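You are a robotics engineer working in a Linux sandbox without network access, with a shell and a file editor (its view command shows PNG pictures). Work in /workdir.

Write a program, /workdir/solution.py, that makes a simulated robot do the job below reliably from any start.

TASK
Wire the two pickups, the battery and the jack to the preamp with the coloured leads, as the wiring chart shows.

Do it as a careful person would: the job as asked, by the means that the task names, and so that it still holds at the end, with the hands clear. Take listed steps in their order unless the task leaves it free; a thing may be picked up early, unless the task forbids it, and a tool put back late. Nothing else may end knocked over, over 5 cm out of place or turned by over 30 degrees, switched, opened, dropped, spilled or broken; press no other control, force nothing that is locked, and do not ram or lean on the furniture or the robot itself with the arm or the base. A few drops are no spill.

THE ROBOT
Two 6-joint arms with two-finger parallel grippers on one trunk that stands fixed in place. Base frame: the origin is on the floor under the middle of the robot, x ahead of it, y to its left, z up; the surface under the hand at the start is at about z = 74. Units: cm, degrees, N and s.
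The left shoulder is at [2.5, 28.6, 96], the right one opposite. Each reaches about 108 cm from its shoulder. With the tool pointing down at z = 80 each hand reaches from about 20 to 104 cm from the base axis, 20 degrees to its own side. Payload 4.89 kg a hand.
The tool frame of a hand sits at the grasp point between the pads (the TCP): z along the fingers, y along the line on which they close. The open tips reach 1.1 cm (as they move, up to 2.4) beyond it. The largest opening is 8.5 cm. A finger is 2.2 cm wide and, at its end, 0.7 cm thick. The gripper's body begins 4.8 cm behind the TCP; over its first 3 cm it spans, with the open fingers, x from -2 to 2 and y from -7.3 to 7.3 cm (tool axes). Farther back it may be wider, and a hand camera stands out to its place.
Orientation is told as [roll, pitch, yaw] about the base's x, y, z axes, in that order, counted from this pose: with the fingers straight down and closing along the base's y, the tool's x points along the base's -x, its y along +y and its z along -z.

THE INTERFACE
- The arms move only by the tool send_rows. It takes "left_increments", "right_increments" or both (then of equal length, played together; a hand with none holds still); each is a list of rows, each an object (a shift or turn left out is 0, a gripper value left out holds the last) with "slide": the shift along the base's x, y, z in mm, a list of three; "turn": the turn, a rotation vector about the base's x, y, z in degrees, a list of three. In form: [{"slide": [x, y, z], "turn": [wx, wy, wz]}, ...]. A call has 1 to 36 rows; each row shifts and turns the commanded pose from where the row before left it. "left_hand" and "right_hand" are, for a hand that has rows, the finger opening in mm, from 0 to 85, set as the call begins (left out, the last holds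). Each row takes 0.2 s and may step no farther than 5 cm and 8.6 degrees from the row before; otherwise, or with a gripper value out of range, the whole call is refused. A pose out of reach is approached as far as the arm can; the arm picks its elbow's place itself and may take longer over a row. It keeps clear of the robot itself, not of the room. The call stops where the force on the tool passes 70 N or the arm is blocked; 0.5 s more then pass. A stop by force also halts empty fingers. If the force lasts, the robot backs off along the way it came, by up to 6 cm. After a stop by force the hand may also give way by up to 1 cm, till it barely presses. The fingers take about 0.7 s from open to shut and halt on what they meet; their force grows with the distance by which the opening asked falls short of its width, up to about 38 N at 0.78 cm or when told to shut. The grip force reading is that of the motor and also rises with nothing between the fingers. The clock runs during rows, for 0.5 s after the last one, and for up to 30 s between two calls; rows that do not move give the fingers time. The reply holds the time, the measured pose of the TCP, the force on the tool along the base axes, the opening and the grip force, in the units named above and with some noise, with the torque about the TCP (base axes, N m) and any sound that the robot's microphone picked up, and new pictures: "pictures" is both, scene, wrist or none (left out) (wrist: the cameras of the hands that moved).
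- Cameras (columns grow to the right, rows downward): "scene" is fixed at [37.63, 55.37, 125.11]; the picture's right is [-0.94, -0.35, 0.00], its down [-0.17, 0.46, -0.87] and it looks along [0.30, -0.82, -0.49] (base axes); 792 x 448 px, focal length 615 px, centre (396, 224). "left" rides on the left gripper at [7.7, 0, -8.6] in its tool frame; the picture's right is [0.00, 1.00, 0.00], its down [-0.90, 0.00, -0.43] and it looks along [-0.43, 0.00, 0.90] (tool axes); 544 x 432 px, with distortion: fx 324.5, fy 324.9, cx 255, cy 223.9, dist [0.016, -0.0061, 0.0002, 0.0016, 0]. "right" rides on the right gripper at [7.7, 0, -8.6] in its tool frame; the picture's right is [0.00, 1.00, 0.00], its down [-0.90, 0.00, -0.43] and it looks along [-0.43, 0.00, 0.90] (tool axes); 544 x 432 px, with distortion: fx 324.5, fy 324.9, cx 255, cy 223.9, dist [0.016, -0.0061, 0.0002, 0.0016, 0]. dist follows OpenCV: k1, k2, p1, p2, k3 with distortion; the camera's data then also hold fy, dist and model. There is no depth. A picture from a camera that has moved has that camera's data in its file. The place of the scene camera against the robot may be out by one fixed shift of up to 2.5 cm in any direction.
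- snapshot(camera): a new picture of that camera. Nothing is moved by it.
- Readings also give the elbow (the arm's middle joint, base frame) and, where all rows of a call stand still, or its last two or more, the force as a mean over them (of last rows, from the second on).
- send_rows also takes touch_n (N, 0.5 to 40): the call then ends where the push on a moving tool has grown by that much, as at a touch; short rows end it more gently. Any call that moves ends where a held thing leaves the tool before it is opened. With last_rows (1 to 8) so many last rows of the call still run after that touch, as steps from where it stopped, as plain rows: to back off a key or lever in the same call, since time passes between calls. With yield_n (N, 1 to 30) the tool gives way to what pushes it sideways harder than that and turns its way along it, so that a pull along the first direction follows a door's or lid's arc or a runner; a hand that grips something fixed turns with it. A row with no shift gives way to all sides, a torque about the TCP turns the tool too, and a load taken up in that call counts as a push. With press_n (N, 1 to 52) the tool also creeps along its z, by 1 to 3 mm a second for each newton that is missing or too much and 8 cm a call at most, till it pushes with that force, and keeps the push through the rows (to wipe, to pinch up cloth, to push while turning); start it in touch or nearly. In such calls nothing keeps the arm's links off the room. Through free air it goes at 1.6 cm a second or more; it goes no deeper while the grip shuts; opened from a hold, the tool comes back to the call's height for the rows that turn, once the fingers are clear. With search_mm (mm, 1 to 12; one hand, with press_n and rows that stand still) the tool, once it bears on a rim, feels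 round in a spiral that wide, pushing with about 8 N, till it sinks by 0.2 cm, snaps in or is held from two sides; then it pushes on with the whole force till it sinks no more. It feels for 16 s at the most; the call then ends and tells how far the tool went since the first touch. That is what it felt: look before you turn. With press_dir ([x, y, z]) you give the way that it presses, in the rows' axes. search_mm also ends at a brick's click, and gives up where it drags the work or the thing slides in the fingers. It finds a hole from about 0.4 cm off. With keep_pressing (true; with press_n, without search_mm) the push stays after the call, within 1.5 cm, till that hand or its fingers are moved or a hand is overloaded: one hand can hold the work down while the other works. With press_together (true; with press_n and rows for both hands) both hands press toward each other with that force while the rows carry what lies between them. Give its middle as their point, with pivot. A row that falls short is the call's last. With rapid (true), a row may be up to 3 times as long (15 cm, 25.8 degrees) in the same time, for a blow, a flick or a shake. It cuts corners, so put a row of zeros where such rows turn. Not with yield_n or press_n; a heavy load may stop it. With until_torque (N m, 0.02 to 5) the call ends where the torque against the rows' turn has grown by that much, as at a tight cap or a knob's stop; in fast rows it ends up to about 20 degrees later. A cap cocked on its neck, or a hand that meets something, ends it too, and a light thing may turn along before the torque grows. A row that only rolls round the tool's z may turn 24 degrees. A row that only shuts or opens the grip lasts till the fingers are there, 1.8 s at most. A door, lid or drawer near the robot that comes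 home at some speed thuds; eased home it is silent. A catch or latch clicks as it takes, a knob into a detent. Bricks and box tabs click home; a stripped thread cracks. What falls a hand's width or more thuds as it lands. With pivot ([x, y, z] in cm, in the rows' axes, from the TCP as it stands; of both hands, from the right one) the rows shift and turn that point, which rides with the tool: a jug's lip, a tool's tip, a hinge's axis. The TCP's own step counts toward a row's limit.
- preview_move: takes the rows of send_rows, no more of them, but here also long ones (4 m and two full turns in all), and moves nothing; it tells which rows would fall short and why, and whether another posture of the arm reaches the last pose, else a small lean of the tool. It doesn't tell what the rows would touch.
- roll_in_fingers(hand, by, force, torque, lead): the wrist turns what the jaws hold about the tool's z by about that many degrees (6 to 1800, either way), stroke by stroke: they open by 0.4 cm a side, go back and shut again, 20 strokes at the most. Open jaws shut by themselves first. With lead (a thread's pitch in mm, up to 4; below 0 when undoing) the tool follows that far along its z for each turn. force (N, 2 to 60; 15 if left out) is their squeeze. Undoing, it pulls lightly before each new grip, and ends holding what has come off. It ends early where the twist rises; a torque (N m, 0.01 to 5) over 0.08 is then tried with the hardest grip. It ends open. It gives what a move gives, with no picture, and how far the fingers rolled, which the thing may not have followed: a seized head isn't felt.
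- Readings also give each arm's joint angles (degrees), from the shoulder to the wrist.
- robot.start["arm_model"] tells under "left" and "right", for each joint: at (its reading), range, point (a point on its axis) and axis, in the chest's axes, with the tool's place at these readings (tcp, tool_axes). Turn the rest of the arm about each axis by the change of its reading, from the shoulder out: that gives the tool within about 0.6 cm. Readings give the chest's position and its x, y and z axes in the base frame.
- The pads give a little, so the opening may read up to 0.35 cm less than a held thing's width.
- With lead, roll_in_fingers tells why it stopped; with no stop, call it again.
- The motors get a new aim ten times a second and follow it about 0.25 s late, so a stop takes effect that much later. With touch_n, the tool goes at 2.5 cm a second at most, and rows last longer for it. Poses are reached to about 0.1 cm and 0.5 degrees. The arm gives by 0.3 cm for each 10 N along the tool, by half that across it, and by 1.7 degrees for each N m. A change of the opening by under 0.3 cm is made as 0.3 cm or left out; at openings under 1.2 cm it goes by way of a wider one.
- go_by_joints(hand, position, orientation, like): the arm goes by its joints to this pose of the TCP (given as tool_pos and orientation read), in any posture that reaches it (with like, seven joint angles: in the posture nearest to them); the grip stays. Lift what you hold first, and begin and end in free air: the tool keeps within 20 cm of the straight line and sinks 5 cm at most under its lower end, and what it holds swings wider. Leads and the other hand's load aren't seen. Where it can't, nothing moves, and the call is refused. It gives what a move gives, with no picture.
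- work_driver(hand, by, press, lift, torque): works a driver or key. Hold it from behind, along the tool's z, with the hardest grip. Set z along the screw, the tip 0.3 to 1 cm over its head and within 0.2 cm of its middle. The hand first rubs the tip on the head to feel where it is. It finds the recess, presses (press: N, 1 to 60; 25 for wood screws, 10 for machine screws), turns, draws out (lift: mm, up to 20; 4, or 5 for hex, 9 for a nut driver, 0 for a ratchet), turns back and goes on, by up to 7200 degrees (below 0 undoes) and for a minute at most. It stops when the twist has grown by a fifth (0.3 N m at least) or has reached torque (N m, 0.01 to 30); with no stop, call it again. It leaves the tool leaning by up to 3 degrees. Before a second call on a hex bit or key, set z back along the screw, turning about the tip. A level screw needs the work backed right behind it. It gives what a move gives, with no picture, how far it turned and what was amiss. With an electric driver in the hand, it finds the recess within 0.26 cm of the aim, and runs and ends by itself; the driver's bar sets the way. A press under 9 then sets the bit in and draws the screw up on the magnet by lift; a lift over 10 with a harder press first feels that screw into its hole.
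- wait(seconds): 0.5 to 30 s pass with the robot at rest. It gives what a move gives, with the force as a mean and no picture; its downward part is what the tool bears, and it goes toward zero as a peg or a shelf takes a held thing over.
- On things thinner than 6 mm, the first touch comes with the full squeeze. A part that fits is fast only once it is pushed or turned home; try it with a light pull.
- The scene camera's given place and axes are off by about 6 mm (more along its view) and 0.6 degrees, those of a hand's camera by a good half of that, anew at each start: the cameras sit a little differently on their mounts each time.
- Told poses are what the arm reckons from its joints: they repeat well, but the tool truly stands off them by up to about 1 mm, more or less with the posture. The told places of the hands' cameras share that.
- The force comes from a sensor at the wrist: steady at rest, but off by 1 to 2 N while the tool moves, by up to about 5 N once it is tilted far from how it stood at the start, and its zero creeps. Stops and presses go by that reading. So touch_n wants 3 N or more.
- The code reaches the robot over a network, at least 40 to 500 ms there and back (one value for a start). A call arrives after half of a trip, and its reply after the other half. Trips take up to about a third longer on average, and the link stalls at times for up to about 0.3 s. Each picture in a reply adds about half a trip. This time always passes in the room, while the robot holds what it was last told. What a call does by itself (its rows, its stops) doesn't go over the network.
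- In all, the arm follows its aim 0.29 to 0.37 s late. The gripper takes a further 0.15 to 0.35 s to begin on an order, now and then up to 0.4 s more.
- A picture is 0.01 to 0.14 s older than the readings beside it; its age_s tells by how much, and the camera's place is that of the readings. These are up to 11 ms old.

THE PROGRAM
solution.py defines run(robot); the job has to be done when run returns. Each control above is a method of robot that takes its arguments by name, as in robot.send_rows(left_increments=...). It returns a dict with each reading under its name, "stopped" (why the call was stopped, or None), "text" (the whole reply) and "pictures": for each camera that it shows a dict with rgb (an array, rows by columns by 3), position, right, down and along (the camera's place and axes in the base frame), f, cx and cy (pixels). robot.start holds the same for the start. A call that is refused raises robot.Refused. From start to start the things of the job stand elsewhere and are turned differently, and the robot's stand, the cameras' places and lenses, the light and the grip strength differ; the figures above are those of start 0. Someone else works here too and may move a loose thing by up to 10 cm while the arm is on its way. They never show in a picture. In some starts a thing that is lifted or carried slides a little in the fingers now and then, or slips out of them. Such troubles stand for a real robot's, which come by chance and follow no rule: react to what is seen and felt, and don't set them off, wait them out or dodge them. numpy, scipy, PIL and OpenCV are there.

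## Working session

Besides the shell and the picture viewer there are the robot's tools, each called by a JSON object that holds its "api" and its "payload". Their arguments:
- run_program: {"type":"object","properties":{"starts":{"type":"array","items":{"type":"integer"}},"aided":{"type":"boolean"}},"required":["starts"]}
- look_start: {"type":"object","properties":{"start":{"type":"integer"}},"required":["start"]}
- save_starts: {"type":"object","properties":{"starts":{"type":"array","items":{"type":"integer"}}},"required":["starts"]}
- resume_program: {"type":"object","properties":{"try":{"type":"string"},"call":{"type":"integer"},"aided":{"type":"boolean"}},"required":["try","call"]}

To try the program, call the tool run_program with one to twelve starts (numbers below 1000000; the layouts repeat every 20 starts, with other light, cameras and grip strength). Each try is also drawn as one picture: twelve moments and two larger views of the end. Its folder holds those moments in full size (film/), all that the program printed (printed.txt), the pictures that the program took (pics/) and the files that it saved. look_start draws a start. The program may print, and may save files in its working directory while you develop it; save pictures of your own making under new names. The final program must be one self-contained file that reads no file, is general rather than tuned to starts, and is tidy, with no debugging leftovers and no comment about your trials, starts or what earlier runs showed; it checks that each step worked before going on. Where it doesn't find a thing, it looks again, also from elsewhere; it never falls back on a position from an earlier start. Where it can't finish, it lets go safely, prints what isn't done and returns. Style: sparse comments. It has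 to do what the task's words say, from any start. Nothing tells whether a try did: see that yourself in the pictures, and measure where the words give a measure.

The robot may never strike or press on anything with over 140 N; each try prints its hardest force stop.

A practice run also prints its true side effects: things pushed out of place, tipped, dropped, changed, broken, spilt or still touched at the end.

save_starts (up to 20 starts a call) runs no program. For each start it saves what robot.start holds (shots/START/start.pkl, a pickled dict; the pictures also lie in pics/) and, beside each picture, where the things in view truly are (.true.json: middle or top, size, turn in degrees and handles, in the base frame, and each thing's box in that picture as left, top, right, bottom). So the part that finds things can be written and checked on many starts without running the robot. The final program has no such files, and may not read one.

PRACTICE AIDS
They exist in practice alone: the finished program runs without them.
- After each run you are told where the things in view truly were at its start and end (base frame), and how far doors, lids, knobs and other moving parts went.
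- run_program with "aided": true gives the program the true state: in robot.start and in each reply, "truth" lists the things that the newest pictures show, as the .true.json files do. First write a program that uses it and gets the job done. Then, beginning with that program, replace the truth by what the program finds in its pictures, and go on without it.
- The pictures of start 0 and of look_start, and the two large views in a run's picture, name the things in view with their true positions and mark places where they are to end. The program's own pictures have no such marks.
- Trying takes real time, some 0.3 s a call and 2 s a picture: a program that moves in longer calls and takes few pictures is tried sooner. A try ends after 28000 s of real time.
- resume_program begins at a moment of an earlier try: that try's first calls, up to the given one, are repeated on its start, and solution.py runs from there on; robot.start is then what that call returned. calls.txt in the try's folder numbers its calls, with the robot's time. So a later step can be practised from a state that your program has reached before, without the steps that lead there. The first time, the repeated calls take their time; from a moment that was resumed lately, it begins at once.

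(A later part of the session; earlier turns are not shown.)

```bash
cd /workdir && cat src/e_job.py
```

```text
TABLE = 74.0            # roughly; it is then measured
FINGER_REACH = 2.41     # from the TCP to the tips of nearly shut fingers
HANG = FINGER_REACH - BODY_RADIUS   # from the TCP down to a plug that was taken from the table
GRIP_AT = -0.5          # along the plug
AJAR = 1.8              # opening with which the fingers come down and let go
CARRY = 9.5             # height of the TCP over the table while it carries
HOISTED = 47.0          # and while a whole lead hangs from one plug
STRIDE = 4.25           # between the poses of a way along which a hanging lead is laid down
WAY_HEIGHTS = (36.0, 32.0, 28.0, 24.0, 20.0, 16.0, 12.5, 10.5, CARRY)
LOOP_DEPTH = 20.0       # how far in front of the sockets a connected lead can come to lie on a plug
MOST_STEPS = 30


@dataclass
class Grip:
    """A place to take hold of a loose end: its pose on the table, and how far it is behind the plug's middle."""
    end: End
    pose: np.ndarray
    back: float
    cost: float = 0.0
    forced: bool = False

    @property
    def colour(self):
        return self.end.colour

    @property
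    def on_plug(self):
        return self.back < -BODY_BACK

    @property
    def widths(self):
        return 0.8 if self.on_plug else 0.08, 3.2 if self.forced else 1.15 if self.on_plug else 0.5


@dataclass
class Hold:
    """A grip in a hand, whether it was taken flat on the table, and the way that it has come."""
    arm: Arm
    grip: Grip
    level: bool
    trail: list = field(default_factory=list)


class Job:
    def __init__(self, robot):
        self.arms = [Arm(robot, "left"), Arm(robot, "right")]
        self.arm = None
        self.board = None
        self.seated, self.firm = set(), set()
        self.failures = []
        self.idle = 0
        self.set_down = dict.fromkeys(WIRING, 0)

    # Poses

    def pose(self, x, y, z, yaw=0.0, tilt=0.0):
        return np.array([*self.board.to_base([x, y, z]), self.board.yaw + yaw, tilt])

    def over(self, arm, place, height):
        return arm.turned(np.array([*place[:2], self.board.table + height, place[3], 0]))

    def at_socket(self, name, depth):
        """The hand's pose with the pin of its plug that deep in the socket."""
        return self.pose(GRIP_AT - PIN_TIP + depth, SOCKETS[name][0], SOCKET_HEIGHT + HANG)

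    def depth(self, arm):
        return self.board.to_board(arm.position)[0] + PIN_TIP - GRIP_AT

    def reaches(self, arm, place):
        return min(arm.margin(self.over(arm, place, height)) for height in (FINGER_REACH, CARRY)) > 0.3

    def arms_for(self, name):
        """The arms that can push a plug into the socket, the one at work first."""
        arms = [arm for arm in self.arms if arm.margin(self.at_socket(name, 2.5) + [0, 0, 3, 0, 0]) > 0]
        return sorted(arms, key=lambda arm: arm is not self.arm) or [max(self.arms, key=lambda arm: arm.margin(self.at_socket(name, 0)))]

    def park(self, arm):
        rise = max(TABLE + 14 - arm.pose[2], 0)
        arm.move(arm.shifted([0, 0, rise]), np.array([38, 54 * arm.side, TABLE + 30, 0, 0]), opening=8.5)

    def use(self, arm):
        if self.arm is not arm:
            self.park(self.arms[arm is self.arms[0]])
            self.arm = arm
        return arm

    # Looking

    def survey(self):
        """Finds the board, and fits the mounts of both hands' cameras to its sockets."""
        for arm in self.arms[::-1]:
            self.use(arm)
            for x, y in ((62, 6 * arm.side), (54, 0), (68, 16 * arm.side), (62, -12 * arm.side)):
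                view = arm.look(np.array([x, y, TABLE + 30, 0, 10]), opening=8.5)
                arm.camera.bench = np.median(view.rgb[60:200, 130:400], (0, 1))
                if self.board is None:
                    pose, score = find_board(View(view.picture, arm.camera), TABLE)
                    note("board", pose, score)
                    self.board = Board(pose) if score > 0.55 else None
                if self.board is not None:
                    break
            else:
                return False
            bench = self.board.to_base(lattice(span(-14, -2, 0.5), span(-20, 20, 0.5), [0]))
            arm.camera.bench = np.median(view.sample(view.rgb, bench[view.sample(view.clear, bench) > 0.99]), 0)
            y, sighted = 4 * arm.side, False
            for pose in ((-9, y, 13, 0, 30), (-3.5, y, 7.5, 35, 12), (-3.5, y, 7.5, -35, 12), (-3, y, 7, 0, 28), (-5, y, 6.5, 0, 0)):
                count = self.board.sight(arm.look(arm.nearest(self.pose(*pose))), 1.0 if sighted else 1.6)
                sighted |= count > 0
                note("calib", arm.name, count, self.board.pose, arm.camera.mount)
        return len(self.board.sightings) > 1

    def look_over(self, poses):
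        arm = self.arm
        poses = sorted((arm.nearest(self.pose(*pose)) for pose in poses), key=lambda pose: distance(pose, arm.pose))
        return [arm.look(pose, opening=8.5) for pose in poses]

    def look_at_socket(self, name):
        """How far the socket's plug stands out from home, or None if it has none."""
        arm = self.use(self.arms_for(name)[0])
        view = arm.look(arm.nearest(self.pose(-2.5, SOCKETS[name][0], 10.5)), opening=8.5)
        seat = self.board.seat(name)
        gap = -body_shifts(view, COLOURS[name], seat)[0]
        shows = body_shows(view, COLOURS[name], ahead(seat, -max(gap, 0)))
        note("socket", name, shows, gap)
        return gap if shows else None

    def check_sockets(self, names):
        """Looks closely at the sockets and presses home what isn't. Tells whether all was as thought."""
        before = set(self.seated)
        for name in names:
            gap = self.look_at_socket(name)
            self.seated.discard(name)
            if gap is None:
                self.firm.discard(name)
            elif gap < 0.35 and name in self.firm:
                self.seated.add(name)
            else:
                self.press_home(name, gap)
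                return False
        return self.seated == before

    def holds_true(self, hold):
        """Whether the plug sits in the fingers as it should, with no other cord."""
        arm, colour = hold.arm, hold.grip.colour
        if not (hold.grip.on_plug and hold.level and arm.width < 1.15):
            return False
        view = arm.view()
        pose = ahead(np.append(arm.position - HANG * UP, arm.pose[3]), -GRIP_AT)
        back, front = body_shifts(view, colour, pose)
        foreign = body_cover(view, view.foreign(colour), pose)
        note("in hand", back, front, foreign)
        leeway = 1 + 0.25 * self.set_down[colour]
        return abs(back + front) < 0.7 * leeway and abs(front - back) < 0.22 * leeway and foreign < 0.1 * leeway

    # Taking up and putting down

    def failed(self, grip):
        return sum(other.colour == grip.colour and distance(other.pose, grip.pose) < 1.2 for other in self.failures)

    def beside_board(self, place):
        return self.board.to_board(placed(lattice([-1.2, 1.2], [-3.4, 3.4], [0]), place))[:, 0].max() > -0.3

    def grips(self, scene, end):
        """Where to take the end, the best first: by its plug or, where that is hemmed in, by its cord."""
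        grips = [Grip(end, pose, index * CORD_STEP - BOOT_END, 1 + 0.05 * index) for index, pose in scene.free_cord[end] if index % 2]
        if end.seen:
            grips.append(Grip(end, ahead(end.plug, GRIP_AT), -GRIP_AT))
        for grip in grips:
            grip.cost += 0.9 * self.failed(grip) + (0.6 if grip.on_plug else 3) * crowding(scene.views, grip.colour, grip.pose)
        return sorted((grip for grip in grips if not self.beside_board(grip.pose) and
                       any(self.reaches(arm, grip.pose) for arm in self.arms)), key=lambda grip: grip.cost)

    def refind(self, view, grip, reach):
        colour = grip.colour
        if grip.on_plug:
            plug = ahead(grip.pose, grip.back)
            plugs = find_plugs(view, colour, plug[:3] + lattice(span(-reach, reach, 0.3), span(-reach, reach, 0.3), [0]))
            if not plugs:
                return None
            _, plug = max(plugs, key=lambda item: item[0] - 0.15 * distance(item[1], plug) - abs(wrap(item[1][3] - plug[3])) / 500)
            return replace(grip, pose=ahead(plug, GRIP_AT))
        poses = np.array([[*point, grip.pose[3] + turn] for turn in span(-30, 30, 10)
                          for point in placed(lattice([0], span(-reach, reach, 0.1), [0]), grip.pose)])
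        start = poses[(cord_score(view, colour, poses) - 0.1 * distance(poses, grip.pose)).argmax()]
        pose, score = climb(lambda p: cord_score(view, colour, p), start, (0.04, 0.04, 0, 2.5), 2)
        return replace(grip, pose=pose) if score > 0.45 else None

    def look_closer(self, arm, grip):
        """The grip as seen from straight above and from the hand's place over it, and how crowded it is."""
        top = arm.look(arm.nearest(self.over(arm, ahead(grip.pose, 5.5), 11)), opening=8.5)
        first = self.refind(top, grip, 2.1)
        if first is None or not self.reaches(arm, first.pose):
            note("not refound", grip.colour, grip.back, grip.pose - self.board.pose)
            return None, 1.0
        near = arm.look(self.over(arm, first.pose, 8), opening=5)
        second = self.refind(near, first, 1.5)
        if second is None:
            note("not refound twice", grip.colour, grip.back, grip.pose - self.board.pose)
            return None, 1.0
        # What is raised off the table shows too far ahead in the slanting view.
        grip = second if distance(first.pose, second.pose) < 0.3 else first
        crowded = max(crowding([top, near], grip.colour, grip.pose, 0.85), self.beside_board(grip.pose))
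        note("closer", grip.colour, grip.back, grip.pose - self.board.pose, distance(first.pose, second.pose), crowded)
        return grip, crowded

    def take(self, grips, wanted):
        """Makes the first of the grips that a closer look shows to be free, or that has been passed over too often."""
        for rough in grips[:3]:
            arm = self.use(next(arm for arm in [wanted] + self.arms if self.reaches(arm, rough.pose)))
            grip, crowded = self.look_closer(arm, rough)
            if grip is None:
                self.failures.append(rough)
                break
            if crowded < 0.4 or self.failed(rough) >= 2 + 2 * grip.on_plug:
                return self.grasp(arm, replace(grip, forced=crowded >= 0.4))
            self.failures += [rough] * (1 + grip.on_plug)
        return None

    def lower(self, arm, place):
        """Down till the fingers touch; tells how high over the table that is."""
        if arm.move(self.over(arm, place, FINGER_REACH + 0.7), touch_n=4):
            arm.move(self.over(arm, place, FINGER_REACH - 0.6), speed=0.8, touch_n=4)
        return arm.position[2] - FINGER_REACH - self.board.table

    def grasp(self, arm, grip):
        wider = 0.9 * (self.failed(grip) % 3) * grip.forced
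        arm.move(self.over(arm, grip.pose, 7.5), opening=(AJAR if grip.on_plug else 1.4) + wider, rest=3)
        height = self.lower(arm, grip.pose)
        note("lowered", height)
        if height < 0.25 or height < 0.7 and not grip.forced:
            self.board.touches.append(self.board.table + height)
            self.board.fit()
        if height < 0.7:
            arm.grip(0)
            note("gripped", arm.width)
            if grip.widths[0] < arm.width < grip.widths[1]:
                return Hold(arm, grip, height < 0.25, [self.over(arm, grip.pose, FINGER_REACH + 1.5)])
        self.failures.append(grip)
        self.let_go(arm)
        return None

    def let_go(self, arm):
        arm.grip(max(AJAR, arm.width + 0.8) if arm.opening == 0 else arm.opening)
        top = arm.shifted([0, 0, max(self.board.table + CARRY + 1 - arm.pose[2], 0)])
        if not arm.move(top, touch_n=6):
            arm.grip(4)
            arm.move(top, touch_n=12)

    def carry(self, hold, pose, picture=False):
        """Tells whether the grip got there. If the lead snags, it is brought back and let go."""
        arm = hold.arm
        arrived = arm.move(pose, touch_n=7, picture=picture)
        held = arm.width > 0.6 * hold.grip.widths[0]
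        if arrived and held:
            hold.trail.append(pose)
            return True
        note("carry ended", held, arm.width, arm.force)
        if held:
            self.failures.append(hold.grip)
            arm.move(*hold.trail[::-1], touch_n=10)
            self.lower(arm, arm.pose)
        self.let_go(arm)
        return False

    def lift(self, hold):
        return self.carry(hold, self.over(hold.arm, hold.grip.pose, CARRY), picture=hold.grip.on_plug)

    def put_down(self, arm):
        self.lower(arm, arm.pose)
        self.let_go(arm)

    def set_aside(self, scene, hold, wish, taker, staying):
        """Lays the held end on a bare spot near the wished place, within reach of the taker."""
        arm, grip = hold.arm, hold.grip
        turns = lattice(span(-27, -7.5, 0.75), span(-48, 27, 0.75), [0], span(-60, 60, 20))
        poses = np.column_stack([self.board.to_base(turns[:, :3]), turns[:, 3] + self.board.yaw])
        back, apart = min(grip.back, 7), distance(poses, staying[-2])
        points = placed(lattice(np.r_[span(BOOT_END - 1, PIN_TIP - 0.5, 0.5), -back], [0], [0]), poses)
        free, inside = scene.room(grip.colour, points, staying).min(-1), scene.clearance(scene.off_top, points).min(-1)
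        tried = [failure.pose for failure in self.failures if failure.colour == grip.colour]
        costs = (-np.minimum(free, 3.2) + 2 * np.maximum(2.2 - free, 0) + 1.5 * np.maximum(2.5 - inside, 0)
                 + 0.12 * distance(poses, wish) + 0.006 * np.abs(turns[:, 3])
                 + 0.5 * np.maximum(apart - 27, 0) + 0.4 * np.maximum(6 - apart, 0)
                 + sum(0.5 * np.maximum(3 - distance(poses, pose), 0) for pose in tried))
        places = (ahead(pose, -back) for pose in poses[np.argsort(costs)] if self.reaches(taker, ahead(pose, 3)))
        place = next((place for place in places if self.reaches(arm, place)), grip.pose)
        note("aside", grip.colour, ahead(place, back) - self.board.pose)
        if self.carry(hold, self.over(arm, place, CARRY)):
            self.put_down(arm)

    # Moving a whole lead through the air

    def way_to(self, place, slant=0.0, bend=0.0):
        """Poses over the table, from where a lead's lower plug comes to lie to the place for its held one."""
        steps = np.arange(len(WAY_HEIGHTS) + 1)
        yaws = place[3] + slant * steps.clip(0, 1) + bend * ((steps - 2.5) / 3).clip(0, 1)
        moves = -STRIDE * np.array([heading(yaw)[:, 0] for yaw in (yaws[1:] + yaws[:-1]) / 2])
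        points = np.cumsum([[*place[:2], self.board.table], *moves], 0)
        return np.column_stack([points, yaws])[::-1]

    def poses_along(self, arm, way):
        return [arm.leaning(np.array([*place[:2], self.board.table + height, place[3], 0]))
                for place, height in zip([way[1], *way[1:]], (HOISTED - 3, *WAY_HEIGHTS))]

    def way_aside(self, scene, colour):
        """The clearest straight way on the side table."""
        lanes = span(SIDE_TABLE - 21, SIDE_TABLE - 6, 1)
        ways = np.array([self.way_to(self.pose(-5, y, 0)) for y in lanes])
        free = scene.room(colour, np.linspace(ways[:, 0], ways[:, -1], 40))
        return ways[np.argmax(np.minimum(free.min(0), 7) + np.minimum(free[-5:].min(0), 4) - 0.02 * lanes)]

    def way_to_socket(self, scene, arm, name):
        """Cost and way that leave the lead's other plug on a bare spot, on the side of its own socket."""
        colour = COLOURS[name]
        other = next(other for other in WIRING[colour] if other != name)
        side = np.sign(SOCKETS[name][0] - SOCKETS[other][0])
        slants, turns = lattice(span(0, 45, 7.5), span(60, 150, 10)).T
        ways = np.array([self.way_to(self.at_socket(name, -1.2), side * slant, side * (turn - slant)) for slant, turn in zip(slants, turns)])
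        tails = ways[:, 0] + [0, 0, 0, 180]
        free = scene.room(colour, placed(lattice(span(BOOT_END - 1, PIN_TIP, 0.5), [0], [0]), tails)).min(-1)
        inside = scene.clearance(scene.off_top, ways[:, :-3]).min(-1)
        costs = (np.maximum(4.5 - free, 0) * 0.4 + np.maximum(2.5 - free, 0) + 0.5 * np.maximum(6 - inside, 0)
                 + 0.004 * np.abs(turns - 100) + 0.004 * np.abs(slants - 15)
                 + [0.6 * (not any(self.reaches(taker, tail) for taker in self.arms_for(other))) for tail in tails])
        for index in np.argsort(costs):
            if min(map(arm.margin, self.poses_along(arm, ways[index]))) > 0.3:
                return costs[index], ways[index]
        return 9.0, ways[costs.argmin()]

    def lay(self, hold, way):
        """Hoists the lead till it hangs clear of all others and lets it down along the way. Tells whether it is still held."""
        arm = hold.arm
        x, y, _ = self.board.to_board(hold.grip.end.cord[:24, :3].mean(0))
        x = np.clip(x + 2, -18, -12)
        if not self.carry(hold, arm.nearest(arm.leaning(self.pose(x, y, HOISTED, arm.pose[3] - self.board.yaw)))):
            return False
        above, *down = self.poses_along(arm, way)
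        corner = self.pose(x, self.board.to_board(above[:3])[1], HOISTED, above[3] - self.board.yaw)
        note("lay", hold.grip.colour, way[0] - self.board.pose, way[-1] - self.board.pose, arm.pose[4], above[4])
        arm.move(arm.nearest(arm.leaning(corner)), above, speed=9, rest=5)
        arm.move(*down, speed=7)
        hold.trail = [arm.pose]
        if arm.width < 0.6 * hold.grip.widths[0]:
            self.let_go(arm)
        return arm.opening == 0

    # Plugging in

    def push(self, arm, force):
        arm.move(arm.shifted(heading(self.board.yaw) @ [2.5, 0, 0]), speed=0.8, touch_n=force)
        note("pushed", force, self.depth(arm))
        return arm.clicked

    def push_home(self, arm, forces):
        """Pushes ever harder till the plug snaps in, then takes the load off."""
        clicked = arm.clicked or any(self.push(arm, force) for force in forces)
        arm.move(np.r_[arm.position, arm.pose[3:]], rest=2)
        return clicked or arm.clicked

    def insert(self, hold, name):
        """Tells whether the hand is rid of the plug; if not, it is back at carrying height."""
        arm = hold.arm
        before = self.at_socket(name, -1.2)
        above = self.over(arm, before, CARRY)
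        if not (self.carry(hold, above) and self.carry(hold, before, picture=True)):
            return True
        if self.holds_true(hold):
            found = self.board.find_socket(arm.view(), name, 0.4)
            shift = np.zeros(5) if found is None else np.r_[0.7 * (found - self.board.socket(name)), 0, 0]
            arm.move(self.at_socket(name, -0.5) + shift, speed=3, rest=1)
            arm.move(self.at_socket(name, 0.8) + shift, speed=1, touch_n=6)
            note("entered", name, shift[:3], self.depth(arm))
            if self.depth(arm) < 0.55:
                arm.move(rest=10, press_n=24, search_mm=4, press_dir=heading(self.board.yaw)[:, 0].tolist())
                note("searched", self.depth(arm))
            if arm.clicked or self.depth(arm) > 0.55:
                if self.push_home(arm, (22, 32)):
                    self.firm.add(name)
                    self.seated.add(name)
                self.let_go(arm)
                return True
            if not arm.move(before, touch_n=8):
                self.let_go(arm)
                return True
        return not self.carry(hold, above)

    def press_home(self, name, gap):
        """Pushes a plug that stands out of its socket on its shoulder, so that it can't slide in the fingers."""
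        arm = self.arm
        pose = self.pose(BODY_BACK - BODY_FRONT - gap - 1.3, SOCKETS[name][0], SOCKET_HEIGHT + HANG)
        arm.move(self.over(arm, pose, CARRY), opening=AJAR, rest=3)
        if arm.move(pose, touch_n=4):
            arm.grip(0)
            note("regripped", arm.width)
            if arm.width > 0.4:
                self.push_home(arm, (22, 40))
                self.firm.add(name)
        self.let_go(arm)

    # Choosing what to do

    def in_the_way(self, scene, colour):
        """The other loose leads with a plug on the half of the bench where this one comes to lie."""
        def covered(end):
            x, y, _ = self.board.to_board(end.plug[:3])
            return end.seen and x > -LOOP_DEPTH and -2 < half_of(colour) * y < 28

        whole = [other for other in scene.loose if len(scene.open[other]) == 2]
        return [other for other in whole if colour in whole and other != colour and any(map(covered, scene.ends[other]))]

    def effort(self, scene, end, arm):
        """Of getting the end's plug into that hand."""
        grips = self.grips(scene, end)
        return ((2 * grips[0].cost if grips else 99) + 1.2 * (not self.reaches(arm, end.plug)) + 0.2 * (arm is not self.arm) +
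                0.003 * abs(wrap(end.plug[3] - self.board.yaw)))

    def pick_up(self, scene, end, arm, wish):
        """The end's plug, lifted in that hand. Or None, with the end laid where that may go better."""
        hold = self.take(self.grips(scene, end), arm)
        if hold is None or not self.lift(hold):
            return None
        if hold.arm is arm and self.holds_true(hold):
            return hold
        self.set_aside(scene, hold, wish, arm, scene.far_half(end))
        self.set_down[end.colour] += hold.grip.on_plug and hold.arm is arm
        return None

    def clear_away(self, scene, colours):
        """Lays one of the leads on the side table, by choice one that lies near the bench's edge."""
        arm = self.arms[1]
        end = min((end for colour in colours for end in scene.ends[colour]),
                  key=lambda end: self.effort(scene, end, arm) + 0.05 * self.board.to_board(end.plug[:3])[0])
        hold = self.pick_up(scene, end, arm, end.plug)
        if hold is not None and self.lay(hold, self.way_aside(scene, end.colour)):
            self.put_down(arm)

    def plans(self, scene, colour):
        """Cost, end, socket, arm and way (if the lead is wholly loose) of each plan to plug in one end."""
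        names = scene.open[colour]
        for end in scene.ends[colour]:
            name = max(names, key=lambda name: end.side * SOCKETS[name][0])
            for arm in self.arms_for(name):
                cost, way = self.way_to_socket(scene, arm, name) if len(names) == 2 else (0, None)
                yield cost + self.effort(scene, end, arm), end, name, arm, way

    def connect(self, scene, colour):
        cost, end, name, arm, way = min(self.plans(scene, colour), key=lambda plan: plan[0])
        before = self.pose(-12, SOCKETS[name][0], 0)
        note("connect", colour, name, arm.name, cost)
        hold = self.pick_up(scene, end, arm, before if way is None else end.plug)
        if hold is not None and (way is None or self.lay(hold, way)) and not self.insert(hold, name):
            self.set_aside(scene, hold, before, arm, scene.far_half(end) if way is None else way[4::-1])
            self.set_down[colour] += 1

    def next_lead(self, scene):
        """First a lead that is begun, then one with few others in its way, one of the left half, and one near its sockets."""
        def rank(colour):
            way = min(distance(end.plug, self.board.socket(name)) for end in scene.ends[colour] for name in scene.open[colour])
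            return len(scene.open[colour]), len(self.in_the_way(scene, colour)), -half_of(colour), way

        return min(scene.loose, key=rank, default=None)

    def scene(self, views):
        """The leads in these views and, where it matters, in further ones."""
        scene = Scene(self.board, views, self.seated)
        colour = self.next_lead(scene)
        if colour is None or self.in_the_way(scene, colour) or \
                min(self.board.to_board(end.plug[:3])[1] for end in scene.ends[colour]) < SIDE_TABLE:
            self.use(self.arms[1])
            scene = Scene(self.board, views + self.look_over([(-18, -44, 30), (-34, -44, 30)]), self.seated)
            colour = self.next_lead(scene)
        if colour is None or not any(end.seen for end in scene.ends[colour]):
            scene = Scene(self.board, scene.views + self.look_over([(-24, 0, 24), (-9, 12, 22), (-9, -12, 22)]), self.seated)
        return scene

    def step(self):
        """Does the next thing, and tells whether the job is done."""
        views = self.look_over([(-21, 14, 34), (-21, -13, 34)])
        filled = {name for name, colour in COLOURS.items() if any(body_shows(view, colour, self.board.seat(name)) for view in views)}
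        if not self.check_sockets(sorted(filled ^ self.seated)):
            return False
        if len(self.seated) == len(SOCKETS):
            return self.check_sockets(sorted(SOCKETS, key=lambda name: -self.arm.side * SOCKETS[name][0]))
        scene = self.scene(views)
        note_scene(self, scene)
        colour = self.next_lead(scene)
        self.idle = self.idle + 1 if colour is None else 0
        if colour is not None:
            others = self.in_the_way(scene, colour)
            if others:
                self.clear_away(scene, others)
            else:
                self.connect(scene, colour)
        return False

    def run(self):
        done = False
        try:
            done = self.survey() and any(self.step() for _ in range(MOST_STEPS) if self.idle < 3)
        except Exception as error:
            note(_tb.format_exc())
            print("Stopped:", error)
        if self.arm.opening == 0:
            self.put_down(self.arm)
        self.park(self.arm)
        if done:
            print("All four leads are connected.")
        else:
            print("Not done. Sockets without a plug that is known to be home:", ", ".join(name for name in SOCKETS if name not in self.seated))


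def run(robot):
    Job(robot).run()
```

```bash
cd /workdir && cat src/a_head.py src/c_scene.py src/d_arm.py
```

```text
"""Wires the pickups, the battery and the jack to the preamp. Lengths in cm, angles in degrees."""
from dataclasses import dataclass, field, replace
from functools import cached_property

import cv2
import numpy as np
from scipy.optimize import least_squares
from scipy.spatial.transform import Rotation

# The wiring chart: the two sockets of each lead.
WIRING = {
    "red": ("battery", "preamp 9 V"),
    "green": ("neck pickup", "preamp NECK"),
    "blue": ("bridge pickup", "preamp BRIDGE"),
    "yellow": ("jack", "preamp OUT"),
}
COLOURS = {name: colour for colour, names in WIRING.items() for name in names}

# Board frame: on the table under the middle of the preamp's face, x into the sockets, y to the left.
# For each socket: its y, and how its hole and its rim stand out from the face round it.
SOCKETS = {
    "jack": (-22.2, -0.6, 0.6),
    "bridge pickup": (-13.5, -0.2, 1.0),
    "preamp BRIDGE": (-5.1, -0.4, 1.0),
    "preamp OUT": (-1.7, -0.4, 1.0),
    "preamp 9 V": (1.7, -0.4, 1.0),
    "preamp NECK": (5.1, -0.4, 1.0),
    "neck pickup": (13.5, -1.0, -0.2),
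    "battery": (22.5, -0.2, 1.0),
}
SOCKET_HEIGHT = 3.27
HOLE_RADIUS, RIM_RADIUS = 0.185, 0.245

# Patches of the board: x range, y range, height, and log colour against the bench (red/green, blue/green, green).
BOARD_PATCHES = [
    ((0.3, 5.7), (-7.1, 7.1), 4.7, (-0.8, 0.25, -0.5)),
    ((0.3, 3.4), (9.4, 17.6), 4.3, (-0.15, 0.25, 0.3)),
    ((0.3, 3.4), (-17.6, -9.4), 4.3, (-0.2, 0.45, -1.1)),
    ((0.3, 2.9), (20.2, 24.8), 4.6, (-0.2, 0.5, -1.1)),
    ((0.3, 2.9), (-24.2, -20.2), 4.6, (-0.25, 0.5, -0.5)),
    ((-0.2, -0.2), (-25.5, 25.5), 0.4, (0.35, 0.0, -1.1)),
    ((-0.2, -0.2), (-25.5, 25.5), 1.9, (0.35, 0.0, -1.1)),
    ((-3.0, -0.6), (-25.5, 25.5), 0.0, (0.0, 0.0, 0.0)),
]

# Log colour against the bench (red/green, blue/green) of each lead, and of the side table that joins it on the right.
HUES = {"red": (0.8, 0.22), "green": (-0.88, -0.18), "blue": (-0.62, 0.86), "yellow": (-0.1, -0.6)}
SIDE_HUE = np.float32([-0.41, 0.21])
SIDE_TABLE = -30.0

# Along a plug, from its middle toward the pin.
BOOT_END, BODY_BACK, BODY_FRONT, PIN_TIP = -2.5, -1.5, 1.1, 2.5
BODY_RADIUS, BOOT_RADIUS, CORD_RADIUS = 0.5, 0.36, 0.18
CORD_LENGTH, CORD_STEP = 33.0, 0.75

UP = np.array([0.0, 0.0, 1.0])


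def half_of(colour):
    """1 if the lead belongs on the left half of the board, else -1."""
    return np.sign(sum(SOCKETS[name][0] for name in WIRING[colour]))


def heading(yaw):
    return Rotation.from_euler("z", yaw, degrees=True).as_matrix()


def wrap(angle):
    return (angle + 180) % 360 - 180


def grid(*axes):
    return np.stack(np.meshgrid(*axes, indexing="ij"), -1)


def lattice(*axes):
    return grid(*axes).reshape(-1, len(axes))


def span(low, high, step):
    return np.linspace(low, high, int(round((high - low) / step)) + 1)


def placed(points, poses):
    """Points of a thing's own frame in the base frame, for each pose (x, y, z, yaw)."""
    poses = np.asarray(poses, float)[..., None, :]
    cos, sin = np.cos(np.radians(poses[..., 3])), np.sin(np.radians(poses[..., 3]))
    x, y, z = np.atleast_2d(points).T
    return poses[..., :3] + np.stack([cos * x - sin * y, sin * x + cos * y, z + 0 * cos], -1)


def ahead(pose, along):
    return np.concatenate([placed([along, 0, 0], pose)[..., 0, :], pose[..., 3:]], -1)


def distance(a, b):
    """Seen from above."""
    return np.linalg.norm(a[..., :2] - b[..., :2], axis=-1)


def climb(score, pose, steps, rounds):
    """The pose near the given one with the best score, by ever finer grids."""
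    offsets = lattice(*[np.arange(-2, 3) * step if step else [0.0] for step in steps])
    for level in range(rounds):
        poses = pose + offsets / 2 ** level
        scores = score(poses)
        pose = poses[scores.argmax()]
    return pose, scores.max()



MAP_CORNER, MAP_STEP = np.array([-54.0, -64.0, 0.0]), 0.25
TRAY_CORNER = (-18.0, 30.0)     # of the tray with small parts, which has the bench's colour


@dataclass(eq=False)
class End:
    """A loose end of a lead: its plug's pose, and its cord from there on. A hidden plug is placed by its cord."""
    colour: str
    plug: np.ndarray
    cord: np.ndarray
    seen: bool = True

    @property
    def side(self):
        """1 if the set bend in the cord's middle makes this the left leg of a U, else -1."""
        return 1 if self.cord[27:33, 3].mean() > self.cord[12:18, 3].mean() else -1


class Scene:
    """The leads as some pictures from above show them."""

    def __init__(self, board, views, seated):
        self.board, self.views = board, views
        self.open = {colour: [name for name in names if name not in seated] for colour, names in WIRING.items()}
        self.ends = {colour: self.find_ends(colour) for colour, names in self.open.items() if names}
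        self.loose = [colour for colour, ends in self.ends.items() if ends]
        self.cells = board.to_base(MAP_CORNER + MAP_STEP * grid(np.arange(217), np.arange(457), [1])[:, :, 0])
        self.clear = [view.sample(view.clear, self.cells) > 0.99 for view in views]
        bare = np.any([clear & (view.sample(view.clutter, self.cells) < 0.4) for view, clear in zip(views, self.clear)], 0)
        tray = np.all(board.to_board(self.cells)[..., :2] > TRAY_CORNER, -1)
        self.off_top = cv2.morphologyEx(np.uint8(~bare | tray), cv2.MORPH_OPEN, np.ones((11, 11)))
        self.free_cord = {end: self.find_free_cord(end) for ends in self.ends.values() for end in ends}

    def seats(self, colour):
        return [self.board.seat(name) for name in WIRING[colour] if name not in self.open[colour]]

    def find_ends(self, colour):
        board, seats = self.board, self.seats(colour)
        places = lattice(span(-48, -0.7, 0.3), span(-58, 45, 0.3), [BODY_RADIUS])
        places = board.to_base(places[(places[:, 0] > -33) | (places[:, 1] < SIDE_TABLE)])
        found = []
        for view in self.views:
            for score, plug in find_plugs(view, colour, places):
                on_board = board.to_board(ahead(plug, BOOT_END)[:3])[0] > -0.3
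                if not on_board and all(distance(view.on_level(seat[:3], plug[2]), plug) > 2 for seat in seats):
                    shown, cord = self.follow(view, colour, plug)
                    if shown > 0.2:
                        found.append((score + shown, view, End(colour, plug, cord)))
        kept = []
        for _, view, end in sorted(found, key=lambda item: -item[0]):
            if not any(self.same(end, other, view is other_view) for other_view, other in kept):
                kept.append((view, end))
        ends = [end for _, end in kept[:2 - len(seats)]]
        known = seats + [end.plug for end in ends]
        if len(known) == 1:
            cord = self.cord_toward(colour, known[0])
            ends.append(End(colour, ahead(cord[0], -BOOT_END), cord, seen=False))
        return ends

    @staticmethod
    def same(end, other, one_view):
        gap, turn = distance(end.plug, other.plug), abs(wrap(end.plug[3] - other.plug[3]))
        return gap < 0.9 or gap < 1.6 and turn > 150 or not one_view and gap < 3 and turn < 20

    def follow(self, view, colour, plug):
        cord = trace_cord(view, colour, np.append(view.on_level(plug[:3], self.board.table + 0.25), plug[3]))
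        on_bench = self.board.to_board(cord[:, :3])[:, 0] < 0
        return np.mean(view.sample(view.hues[colour], cord[:, :3]) * on_bench), cord

    def cord_toward(self, colour, plug):
        """The cord as followed from that plug, but told from its far end."""
        _, cord = max((self.follow(view, colour, plug) for view in self.views), key=lambda item: item[0])
        return cord[::-1] + [0, 0, 0, 180]

    def find_free_cord(self, end):
        """Index and pose of the places where the end's cord lies single on a top, as followed from either end."""
        places = []
        for cord in (end.cord, self.cord_toward(end.colour, self.other_plug(end))):
            shown = np.max([cord_score(view, end.colour, cord) for view in self.views], 0) > 0.3
            inside = self.clearance(self.off_top, cord)
            apart = np.abs(np.subtract.outer(*[np.arange(len(cord))] * 2)) > 5
            single = np.where(apart, distance(cord[:, None], cord), np.inf).min(-1) > 1.2
            places += [(index, cord[index]) for index in range(3, 32) if shown[index] and single[index] and inside[index] > 1.5]
        return places

    def other_plug(self, end):
        return (self.seats(end.colour) + [other.plug for other in self.ends[end.colour] if other is not end])[0]

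    def far_half(self, end):
        """Points along the lead from its middle to the pin of its other plug."""
        return np.vstack([end.cord[len(end.cord) // 2:, :3], placed([[BOOT_END, 0, 0], [PIN_TIP, 0, 0]], self.other_plug(end))])

    def cell(self, points):
        index = np.round((self.board.to_board(points[..., :3]) - MAP_CORNER)[..., :2] / MAP_STEP)
        return np.clip(index, 0, np.array(self.off_top.shape) - 1).astype(np.int32)

    def clearance(self, mask, points):
        rows, columns = np.moveaxis(self.cell(points), -1, 0)
        return MAP_STEP * cv2.distanceTransform(1 - mask, cv2.DIST_L2, 5)[rows, columns]

    def room(self, colour, points, staying=None):
        """How far each point is from the edge, from other things, and from the lead's own part that stays."""
        taken = self.off_top.copy()
        for view, clear in zip(self.views, self.clear):
            own = cv2.dilate(view.hues[colour], np.ones((5, 5))) > 0.2
            taken |= clear & (view.sample(view.clutter * ~own, self.cells) > 0.4)
        if staying is not None:
            cv2.polylines(taken, [self.cell(staying)[:, ::-1].copy()], False, 1, 3)
        return self.clearance(taken, points)

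def tool_axes(pose):
    """A hand's pose is x, y, z, yaw, and the tilt of its fingers forward."""
    return Rotation.from_euler("yz", [180 - pose[4], pose[3]], degrees=True)


class Arm:
    def __init__(self, robot, name):
        self.robot, self.name = robot, name
        self.side = 1 if name == "left" else -1
        self.camera = Camera()
        self.reply = robot.start
        self.base = np.array(robot.start["chest position"]) + robot.start["arm_model"][name]["point"][0]
        self.aim, self.aim_axes = self.position, self.axes
        self.aim_weight = 1
        self.yaw = self.reading("orientation")[2]
        self.opening = self.width

    def reading(self, key):
        return np.array(self.reply[f"{self.name}_{key}"], float)

    @property
    def position(self):
        return self.reading("tool_pos")

    @property
    def axes(self):
        return Rotation.from_euler("xyz", self.reading("orientation"), degrees=True) * tool_axes(np.zeros(5))

    @property
    def force(self):
        return self.reading("mean force" if f"{self.name}_mean force" in self.reply else "ft_force")

    @property
    def width(self):
        return float(self.reading("gripper_width"))

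    @property
    def clicked(self):
        return any(line.startswith("heard") and "snap" in line for line in self.reply["text"].splitlines())

    @property
    def pose(self):
        """The commanded pose."""
        _, pitch, yaw = (self.aim_axes * tool_axes(np.zeros(5)).inv()).as_euler("xyz", degrees=True)
        return np.array([*self.aim, self.yaw + wrap(yaw - self.yaw), -pitch])

    def shifted(self, shift):
        return self.pose + [*shift, 0, 0]

    def margin(self, pose):
        """How far the arm is from full stretch at that pose; below 0 if it or the wrist can't get there."""
        fingers = tool_axes(pose).apply(UP)
        wrist = pose[:3] - 24.2 * fingers - self.base
        bearing = np.degrees(np.arctan2(wrist[1], wrist[0]) + self.side * np.arcsin(13.4 / max(np.hypot(*wrist[:2]), 14)))
        across = heading(bearing)[:, 1]
        forward = np.cross(fingers, across)
        stretch = np.linalg.norm(wrist + 13.4 * self.side * across - 10.0 * forward / np.linalg.norm(forward))
        return min(80.7 - stretch, stretch - 25, 170 - abs(pose[3] - bearing), 32 + self.side * pose[1])

    def turned(self, pose):
        """The same pose with the yaw that suits the wrist."""
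        return max((pose + [0, 0, 0, wrap(pose[3]) - pose[3] + turn, 0] for turn in (0, -360, 360)), key=self.margin)

    def nearest(self, pose):
        """The pose, drawn toward the shoulder till it is within reach."""
        inward = np.r_[(self.base - pose[:3])[:2] / distance(self.base, pose), 0, 0, 0]
        poses = [self.turned(pose + step * inward) for step in range(25)]
        return next((near for near in poses if self.margin(near) > 0), poses[0])

    def leaning(self, pose):
        """The pose, with the fingers tilted forward as far as it takes to reach it."""
        poses = [pose + [0, 0, 0, 0, tilt] for tilt in range(0, 50, 5)]
        return max(poses, key=lambda lean: min(self.margin(lean), 1.5))

    def move(self, *poses, speed=20.0, opening=None, rest=0, picture=False, **options):
        """Goes through the poses in straight lines, and tells whether it got to the last one."""
        path, last = [], self.pose
        for pose in poses:
            rows = max(np.linalg.norm((pose - last)[:3]) / (0.2 * speed), np.linalg.norm((pose - last)[3:]) / 7.5, 1)
            path.extend(np.linspace(last, pose, int(np.ceil(rows)) + 1)[1:])
            last = pose
        path.extend([last] * max(rest, 2 * picture))
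        if opening is not None:
            self.opening = opening
            options[f"{self.name}_hand"] = 10 * opening
        while path:
            part, path = path[:36], path[36:]
            if picture and not path:
                options["pictures"] = "wrist"
            if not self.play(part, options):
                return False
        return True

    def play(self, path, options):
        rows, place, axes = [], self.aim, self.aim_axes
        for pose in path:
            turn = (tool_axes(pose) * axes.inv()).as_rotvec(degrees=True)
            rows.append({"slide": (10 * (pose[:3] - place)).round(4).tolist(), "turn": turn.round(4).tolist()})
            place, axes = pose[:3], tool_axes(pose)
        self.reply = self.robot.send_rows(**{f"{self.name}_increments": rows}, **options)
        arrived = not self.reply["stopped"] and "out of reach" not in self.reply["text"]
        if arrived:
            self.yaw = path[-1][3]
        else:
            self.yaw = min(path, key=lambda pose: np.linalg.norm(pose[:3] - self.position) +
                           10 * (tool_axes(pose).inv() * self.axes).magnitude())[3]
        # The commanded pose isn't told: it is taken from the readings after a stop, then averaged while unloaded.
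        self.aim_weight = min(self.aim_weight + 1, 8) if arrived else 1
        gain = 1 / self.aim_weight if not arrived or np.linalg.norm(self.force) < 3 else 0
        self.aim = place + gain * (self.position - place)
        self.aim_axes = Rotation.from_rotvec(gain * (self.axes * axes.inv()).as_rotvec()) * axes
        return arrived

    def grip(self, opening, **options):
        return self.move(opening=opening, rest=4, **options)

    def view(self):
        """The picture of the last call, or a new one if that is missing or badly exposed."""
        picture = (self.reply.get("pictures") or {}).get(self.name)
        for _ in range(6):
            if picture is not None:
                if np.percentile(picture["rgb"][::4, ::4, 1], 90) > 0.4 * self.camera.bench[1]:
                    break
            picture = self.robot.snapshot(camera=self.name)["pictures"][self.name]
        return View(picture, self.camera, self.width)

    def look(self, *poses, **options):
        self.move(*poses, picture=True, **options)
        return self.view()
```

```bash
cd /workdir && cat src/b_see.py
```

```text
class Camera:
    """What has been learnt about a hand's camera."""

    def __init__(self):
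        self.mount = np.zeros(6)
        self.bench = np.array([200.0, 160.0, 103.0])


class View:
    """One picture of a hand's camera."""

    def __init__(self, picture, camera, opening=8.5):
        self.picture, self.camera, self.opening = picture, camera, opening
        self.rgb = picture["rgb"].astype(np.float32)
        self.told_axes = Rotation.from_matrix(np.column_stack([picture[k] for k in ("right", "down", "along")]))

    def pose(self, mount=None):
        mount = self.camera.mount if mount is None else mount
        axes = self.told_axes * Rotation.from_rotvec(mount[3:], degrees=True)
        return self.picture["position"] + self.told_axes.apply(mount[:3]), axes.as_matrix()

    def project(self, points, mount=None):
        origin, axes = self.pose(mount)
        local = (np.asarray(points) - origin) @ axes
        x, y = np.moveaxis(np.clip(local[..., :2] / np.maximum(local[..., 2:], 0.1), -1.5, 1.5), -1, 0)
        lens = self.picture
        k1, k2, p1, p2, k3 = lens.get("dist", np.zeros(5))
        r2 = x * x + y * y
        radial = 1 + r2 * (k1 + r2 * (k2 + r2 * k3))
        u = x * radial + 2 * p1 * x * y + p2 * (r2 + 2 * x * x)
        v = y * radial + 2 * p2 * x * y + p1 * (r2 + 2 * y * y)
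        return np.stack([lens["f"] * u + lens["cx"], lens.get("fy", lens["f"]) * v + lens["cy"]], -1)

    def sample(self, layer, points):
        pixels = self.project(points).astype(np.float32)
        flat = np.resize(pixels, (pixels.size // 2000 + 1, 1000, 2))
        values = cv2.remap(layer, flat, None, cv2.INTER_LINEAR).reshape(-1, *layer.shape[2:])
        return values[:pixels.size // 2].reshape(*pixels.shape[:-1], *layer.shape[2:])

    def on_level(self, point, height):
        """The place at that height which the picture shows in line with the point."""
        origin, _ = self.pose()
        return origin + (point - origin) * (height - origin[2]) / (point[2] - origin[2])

    @cached_property
    def clear(self):
        """1 where the fingers don't hide the room."""
        mask = np.ones(self.rgb.shape[:2], np.float32)
        lens, half = self.picture, self.opening / 2
        tip = 2.5 - 1.3 * (self.opening / 8.5) ** 3
        for side in (-1, 1):
            corners = np.array([(x, side * y, z) for x in (-1.4, 1.4) for y, z in
                                ((half - 0.3, tip), (half + 1.3, tip), (half - 0.3, -3.0), (half + 5.0, -3.0))])
            local = (corners - [7.7, 0, -8.6]) @ np.array([[0, 1, 0], [-0.902, 0, -0.431], [-0.431, 0, 0.902]]).T
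            pixels = local[:, :2] / local[:, 2:] * lens["f"] + [lens["cx"], lens["cy"]]
            cv2.fillConvexPoly(mask, cv2.convexHull(pixels.astype(np.int32)), 0.0)
        return mask

    def log_colour(self, rgb):
        """Against the bench: red/green, blue/green and green."""
        floor = 0.05 * self.camera.bench[1]
        red, green, blue = np.moveaxis(np.log((rgb + floor) / (self.camera.bench + floor)), -1, 0)
        return np.stack([red - green, blue - green, green], -1).astype(np.float32)

    @cached_property
    def tint(self):
        return self.log_colour(cv2.GaussianBlur(self.rgb, (0, 0), 0.6))

    @cached_property
    def surround(self):
        small = cv2.resize(self.picture["rgb"], None, fx=0.25, fy=0.25, interpolation=cv2.INTER_AREA)
        return cv2.resize(cv2.medianBlur(small, 17), self.rgb.shape[1::-1]).astype(np.float32) + 1

    @cached_property
    def dark(self):
        return np.clip((0.8 - self.rgb.max(-1) / self.surround.max(-1)) / 0.5, 0, 1)

    @cached_property
    def on_side_table(self):
        return np.uint8(np.linalg.norm(self.log_colour(self.surround)[..., :2] - SIDE_HUE, axis=-1) < 0.15)

    @cached_property
    def hues(self):
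        """For each lead, how much of each pixel shows its colour."""
        ground = self.on_side_table[..., None] * SIDE_HUE
        seen = (self.tint[..., :2] - ground).view(np.complex64)[..., 0]
        layers = {}
        for colour, hue in HUES.items():
            ratio = seen / (np.float32(hue) - ground).view(np.complex64)[..., 0]
            along, across = ratio.real, np.abs(ratio.imag)
            layers[colour] = np.clip((along - 0.15) / 0.6, 0, 1) * np.clip(2 - 4 * across / np.maximum(along, 0.5), 0, 1)
        lit = self.rgb[..., :2].sum(-1) / self.surround[..., :2].sum(-1)
        layers["yellow"] *= np.clip((lit - 0.6) / 0.3, 0, 1)
        return layers

    @cached_property
    def clutter(self):
        """1 where something other than a bare top shows."""
        ground = cv2.dilate(self.on_side_table, np.ones((17, 17)))[..., None] * SIDE_HUE
        apart = np.minimum(*[np.linalg.norm(self.tint[..., :2] - hue, axis=-1) for hue in (0, ground)])
        return np.clip((apart - 0.16) / 0.2, 0, 1)

    def foreign(self, colour):
        """How much of each pixel shows another lead. Against the bench, grey looks half blue."""
        return np.max([np.clip(3 * layer - 1.8, 0, 1) if other == "blue" else layer
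                       for other, layer in self.hues.items() if other != colour], 0)


class Board:
    """The board's pose, fitted together with the cameras' mounts to sightings of its sockets and touches on the table."""

    def __init__(self, pose):
        self.pose = np.array(pose, float)
        self.guess = self.pose.copy()
        self.sightings, self.touches = [], []

    @property
    def table(self):
        return self.pose[2]

    @property
    def yaw(self):
        return self.pose[3]

    def to_base(self, point):
        return self.pose[:3] + np.asarray(point, float) @ heading(self.yaw).T

    def to_board(self, point):
        return (point - self.pose[:3]) @ heading(self.yaw)

    def socket(self, name):
        return self.to_base([0, SOCKETS[name][0], SOCKET_HEIGHT])

    def seat(self, name):
        """The pose of a plug that is home in the socket."""
        return np.array([*self.to_base([-BODY_FRONT, SOCKETS[name][0], SOCKET_HEIGHT]), self.yaw])

    def rim_match(self, view, name, reach, step=0.025):
        """How well the picture fits the socket at each shift (y, z) over its face."""
        origin, _ = view.pose()
        centre = self.socket(name)
        _, hole, rim = SOCKETS[name]
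        near, wide = span(-0.375, 0.375, step), span(-0.375 - reach, 0.375 + reach, step)
        radius = np.linalg.norm(grid(near, near), axis=-1)
        pattern = np.select([radius < HOLE_RADIUS, radius < RIM_RADIUS], [hole, rim]).astype(np.float32)
        patch = view.sample(view.rgb, centre + grid([0.0], wide, wide)[0] @ heading(self.yaw).T) @ np.float32([1, 0.2, 0.5])
        pixel = np.linalg.norm(centre - origin) / view.picture["f"] / step
        patterns = [cv2.GaussianBlur(pattern, (0, 0), blur * pixel) for blur in (0.7, 1.3)]
        return np.max([cv2.matchTemplate(patch, p, cv2.TM_CCOEFF_NORMED) for p in patterns], 0)

    def shows(self, view, name):
        centre = self.socket(name)
        sight = centre - view.pose()[0]
        face_on = sight @ heading(self.yaw)[:, 0] / np.linalg.norm(sight)
        return face_on > 0.45 and view.sample(view.clear, centre + lattice([0], [-0.5, 0.5], [-0.5, 0.5])).min() > 0.99

    def find_socket(self, view, name, reach, shift=(0, 0)):
        """Where on its face the picture shows the socket, within reach of the given shift."""
        wide = reach + np.abs(shift).max()
        match = self.rim_match(view, name, wide)
        shifts = grid(*[np.linspace(-wide, wide, len(match))] * 2)
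        allowed = np.linalg.norm(shifts - shift, axis=-1) < reach - 0.03
        i, j = np.unravel_index(np.where(allowed, match, -1).argmax(), match.shape)
        near = match[i - 1:i + 2, j - 1:j + 2]
        if match[i, j] < max(0.6, near.max()):
            return None
        fine = np.array([(a - c) / (2 * (a - 2 * b + c) - 1e-9) for a, b, c in (near[:, 1], near[1])])
        return self.socket(name) + heading(self.yaw) @ [0, *(shifts[i, j] + fine * 2 * wide / (len(match) - 1))]

    def sight(self, view, reach):
        """Takes in the sockets that the picture shows, and tells how many."""
        names = [name for name in SOCKETS if self.shows(view, name)]
        if len(names) < 2:
            return 0
        total = sum(self.rim_match(view, name, reach).clip(0.2, 1) for name in names)
        shift = (np.array(np.unravel_index(total.argmax(), total.shape)) / (len(total) - 1) * 2 - 1) * reach
        found = {name: self.find_socket(view, name, 0.3, shift) for name in names}
        pixels = {name: view.project(point) for name, point in found.items() if point is not None}
        if len(pixels) < 2:
            return 0
        self.sightings.append((view, pixels))
        self.fit()
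        return len(pixels)

    def fit(self):
        cameras = list({id(view.camera): view.camera for view, _ in self.sightings}.values())

        def errors(values):
            pose, mounts = values[:4], values[4:].reshape(-1, 6)
            parts = [(pose - self.guess) / [2, 2, 0.4, 3], mounts.ravel() / 0.3, (pose[2] - np.array(self.touches)) / 0.06]
            for view, pixels in self.sightings:
                points = placed([[0, SOCKETS[name][0], SOCKET_HEIGHT] for name in pixels], pose)
                parts.append((view.project(points, mounts[cameras.index(view.camera)]) - list(pixels.values())).ravel() / 0.6)
            return np.concatenate(parts)

        values = least_squares(errors, np.concatenate([self.pose] + [c.mount for c in cameras]), loss="soft_l1", f_scale=2).x
        self.pose = values[:4]
        for camera, mount in zip(cameras, values[4:].reshape(-1, 6)):
            camera.mount = mount


def find_board(view, table):
    """Rough pose of the board, and the share of the colours' variation that it explains."""
    points, tints = [], []
    for xs, ys, height, tint in BOARD_PATCHES:
        patch = lattice(span(*xs, 1.2), span(*ys, 1.5), [height])
        points.append(patch)
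        tints.append(np.tile(tint, (len(patch), 1)))
    points, tints = np.vstack(points), np.vstack(tints).astype(np.float32)
    layer = np.dstack([cv2.GaussianBlur(view.tint, (0, 0), 1.5), view.clear])

    def score(poses):
        seen = view.sample(layer, placed(points, poses))
        misfit = ((seen[..., :3] - tints) ** 2 @ np.float32([4, 4, 1])).clip(0, 1)
        return (seen[..., 3] * (1 - misfit) + (1 - seen[..., 3]) * 0.35).mean(-1)

    poses = lattice(span(55, 100, 1.0), span(-30, 30, 2.0), [table], span(-20, 20, 4.0))
    best = poses[np.concatenate([score(part) for part in np.array_split(poses, 20)]).argmax()]
    return climb(score, best, (0.5, 1.0, 0, 2.0), 4)


def plug_score(view, colour, poses):
    """How well a level plug at each pose fits the picture: about 1 at best."""
    def mean(layer, along, aside, height):
        return view.sample(layer, placed(lattice(along, aside, [height]), poses)).mean(-1)

    hue = view.hues[colour]
    body = mean(hue, span(BODY_BACK + 0.1, BODY_FRONT - 0.1, 0.2), [-0.33, 0, 0.33], 0.3)
    boot = mean(view.dark * (1 - hue), span(BOOT_END + 0.15, BODY_BACK - 0.1, 0.15), [-0.13, 0.13], 0.25)
    cord = mean(hue, span(BOOT_END - 0.6, BOOT_END - 0.2, 0.2), [0], 0.0)
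    flanks = mean(hue, span(BODY_BACK, BODY_FRONT, 0.65), [-0.75, 0.75], 0.0)
    ahead = mean(hue, span(BODY_FRONT + 0.1, BODY_FRONT + 0.9, 0.2), [-0.15, 0.15], 0.4)
    return np.sqrt(body * (0.1 + 0.75 * boot + 0.15 * cord)) * body - 0.3 * flanks - 0.3 * ahead


def find_plugs(view, colour, places):
    """Score and pose of the plugs of that colour that lie at some of the places, the clearest first."""
    disc = lattice([-0.3, 0, 0.3], [-0.3, 0, 0.3], [0.3])
    places = places[view.sample(view.hues[colour] * view.clear, places[:, None] + disc).mean(-1) > 0.5]
    plugs = []
    if len(places):
        yaws = span(-180, 165, 15)
        poses = np.column_stack([np.repeat(places, len(yaws), 0), np.tile(yaws, len(places))])
        scores = np.concatenate([plug_score(view, colour, part) for part in np.array_split(poses, len(poses) // 5000 + 1)])
        while scores.max() > 0.2 and len(plugs) < 5:
            start = poses[scores.argmax()]
            pose, score = climb(lambda p: plug_score(view, colour, p), start, (0.15, 0.15, 0, 5), 3)
            scores[(distance(poses, start) < 0.9) & (np.abs(wrap(poses[:, 3] - start[3])) < 120)] = 0
            if score > 0.35 and not any(distance(pose, p) < 0.9 and abs(wrap(pose[3] - p[3])) < 120 for _, p in plugs):
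                plugs.append((score, pose))
    return sorted(plugs, key=lambda plug: -plug[0])


def trace_cord(view, colour, pose):
    """Poses along the cord that leaves the plug at that pose, each heading back toward the plug."""
    turns = span(-28, 28, 7)
    paths = ahead(pose, BOOT_END)[None, None]
    scores = np.zeros(1)
    for _ in range(round(CORD_LENGTH / CORD_STEP)):
        poses = np.repeat(paths[:, -1], len(turns), 0)
        bends = np.tile(turns, len(paths))
        poses[:, 3] += bends
        points = placed(lattice([-0.5 * CORD_STEP, -CORD_STEP], [0], [0]), poses)
        poses[:, :3] = points[:, 1]
        scores = np.repeat(scores, len(turns)) + view.sample(view.hues[colour], points).mean(-1) - (bends / 70) ** 2
        order = np.argsort(-scores)
        _, first = np.unique(np.round(poses[order] / [0.2, 0.2, 1, 10]), axis=0, return_index=True)
        kept = order[np.sort(first)[:150]]
        paths, scores = np.concatenate([paths[kept // len(turns)], poses[kept, None]], 1), scores[kept]
    return paths[0]


def cord_score(view, colour, poses):
    def mean(aside):
        return view.sample(view.hues[colour], placed(lattice(span(-1.1, 1.1, 0.275), aside, [0]), poses)).mean(-1)

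    return mean([-0.12, 0, 0.12]) - 0.5 * mean([-0.35, 0.35])


def crowding(views, colour, pose, inner=1.1):
    """How much lies in the way of fingers that come down round the pose: 0 to 1."""
    along = span(-1.2, 1.2, 0.3)
    space = placed(lattice(along, span(-1.6, 1.6, 0.2), span(0, 3.2, 0.4)), pose)
    soles = placed(lattice(along, np.outer([-1, 1], span(inner, 1.6, 0.25)).ravel(), [0]), pose)
    found = []
    for points, layer in ((space, lambda view: view.foreign(colour)), (soles, lambda view: view.clutter)):
        seen = np.array([view.sample(view.clear, points) > 0.99 for view in views])
        taken = np.where(seen, [view.sample(layer(view), points) for view in views], 1).min(0) * seen.any(0)
        found.append(np.sort(taken)[-3:].mean())
    return max(found)


def body_shifts(view, colour, pose):
    """How far ahead of their places at that pose the picture shows the two ends of a plug's body."""
    shifts = span(-1.8, 1.8, 0.03)

    def steps(along, height):
        hue = view.sample(view.hues[colour], placed(lattice(along + shifts, [-0.15, 0, 0.15], [height]), pose))
        return np.convolve(hue.reshape(-1, 3).mean(-1), np.r_[np.ones(12), 0, -np.ones(12)], "valid")

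    return shifts[12 + steps(BODY_BACK, BOOT_RADIUS).argmax()], shifts[12 + steps(BODY_FRONT, BODY_RADIUS).argmin()]


def body_cover(view, layer, pose, aside=(-0.2, 0, 0.2)):
    return view.sample(layer, placed(lattice(span(BODY_BACK + 0.3, BODY_FRONT - 0.3, 0.1), aside, [0.4]), pose)).mean()


def body_shows(view, colour, pose):
    hue = view.hues[colour] * view.clear
    return body_cover(view, hue, pose) - body_cover(view, hue, pose, (-1.1, 1.1)) > 0.35
```

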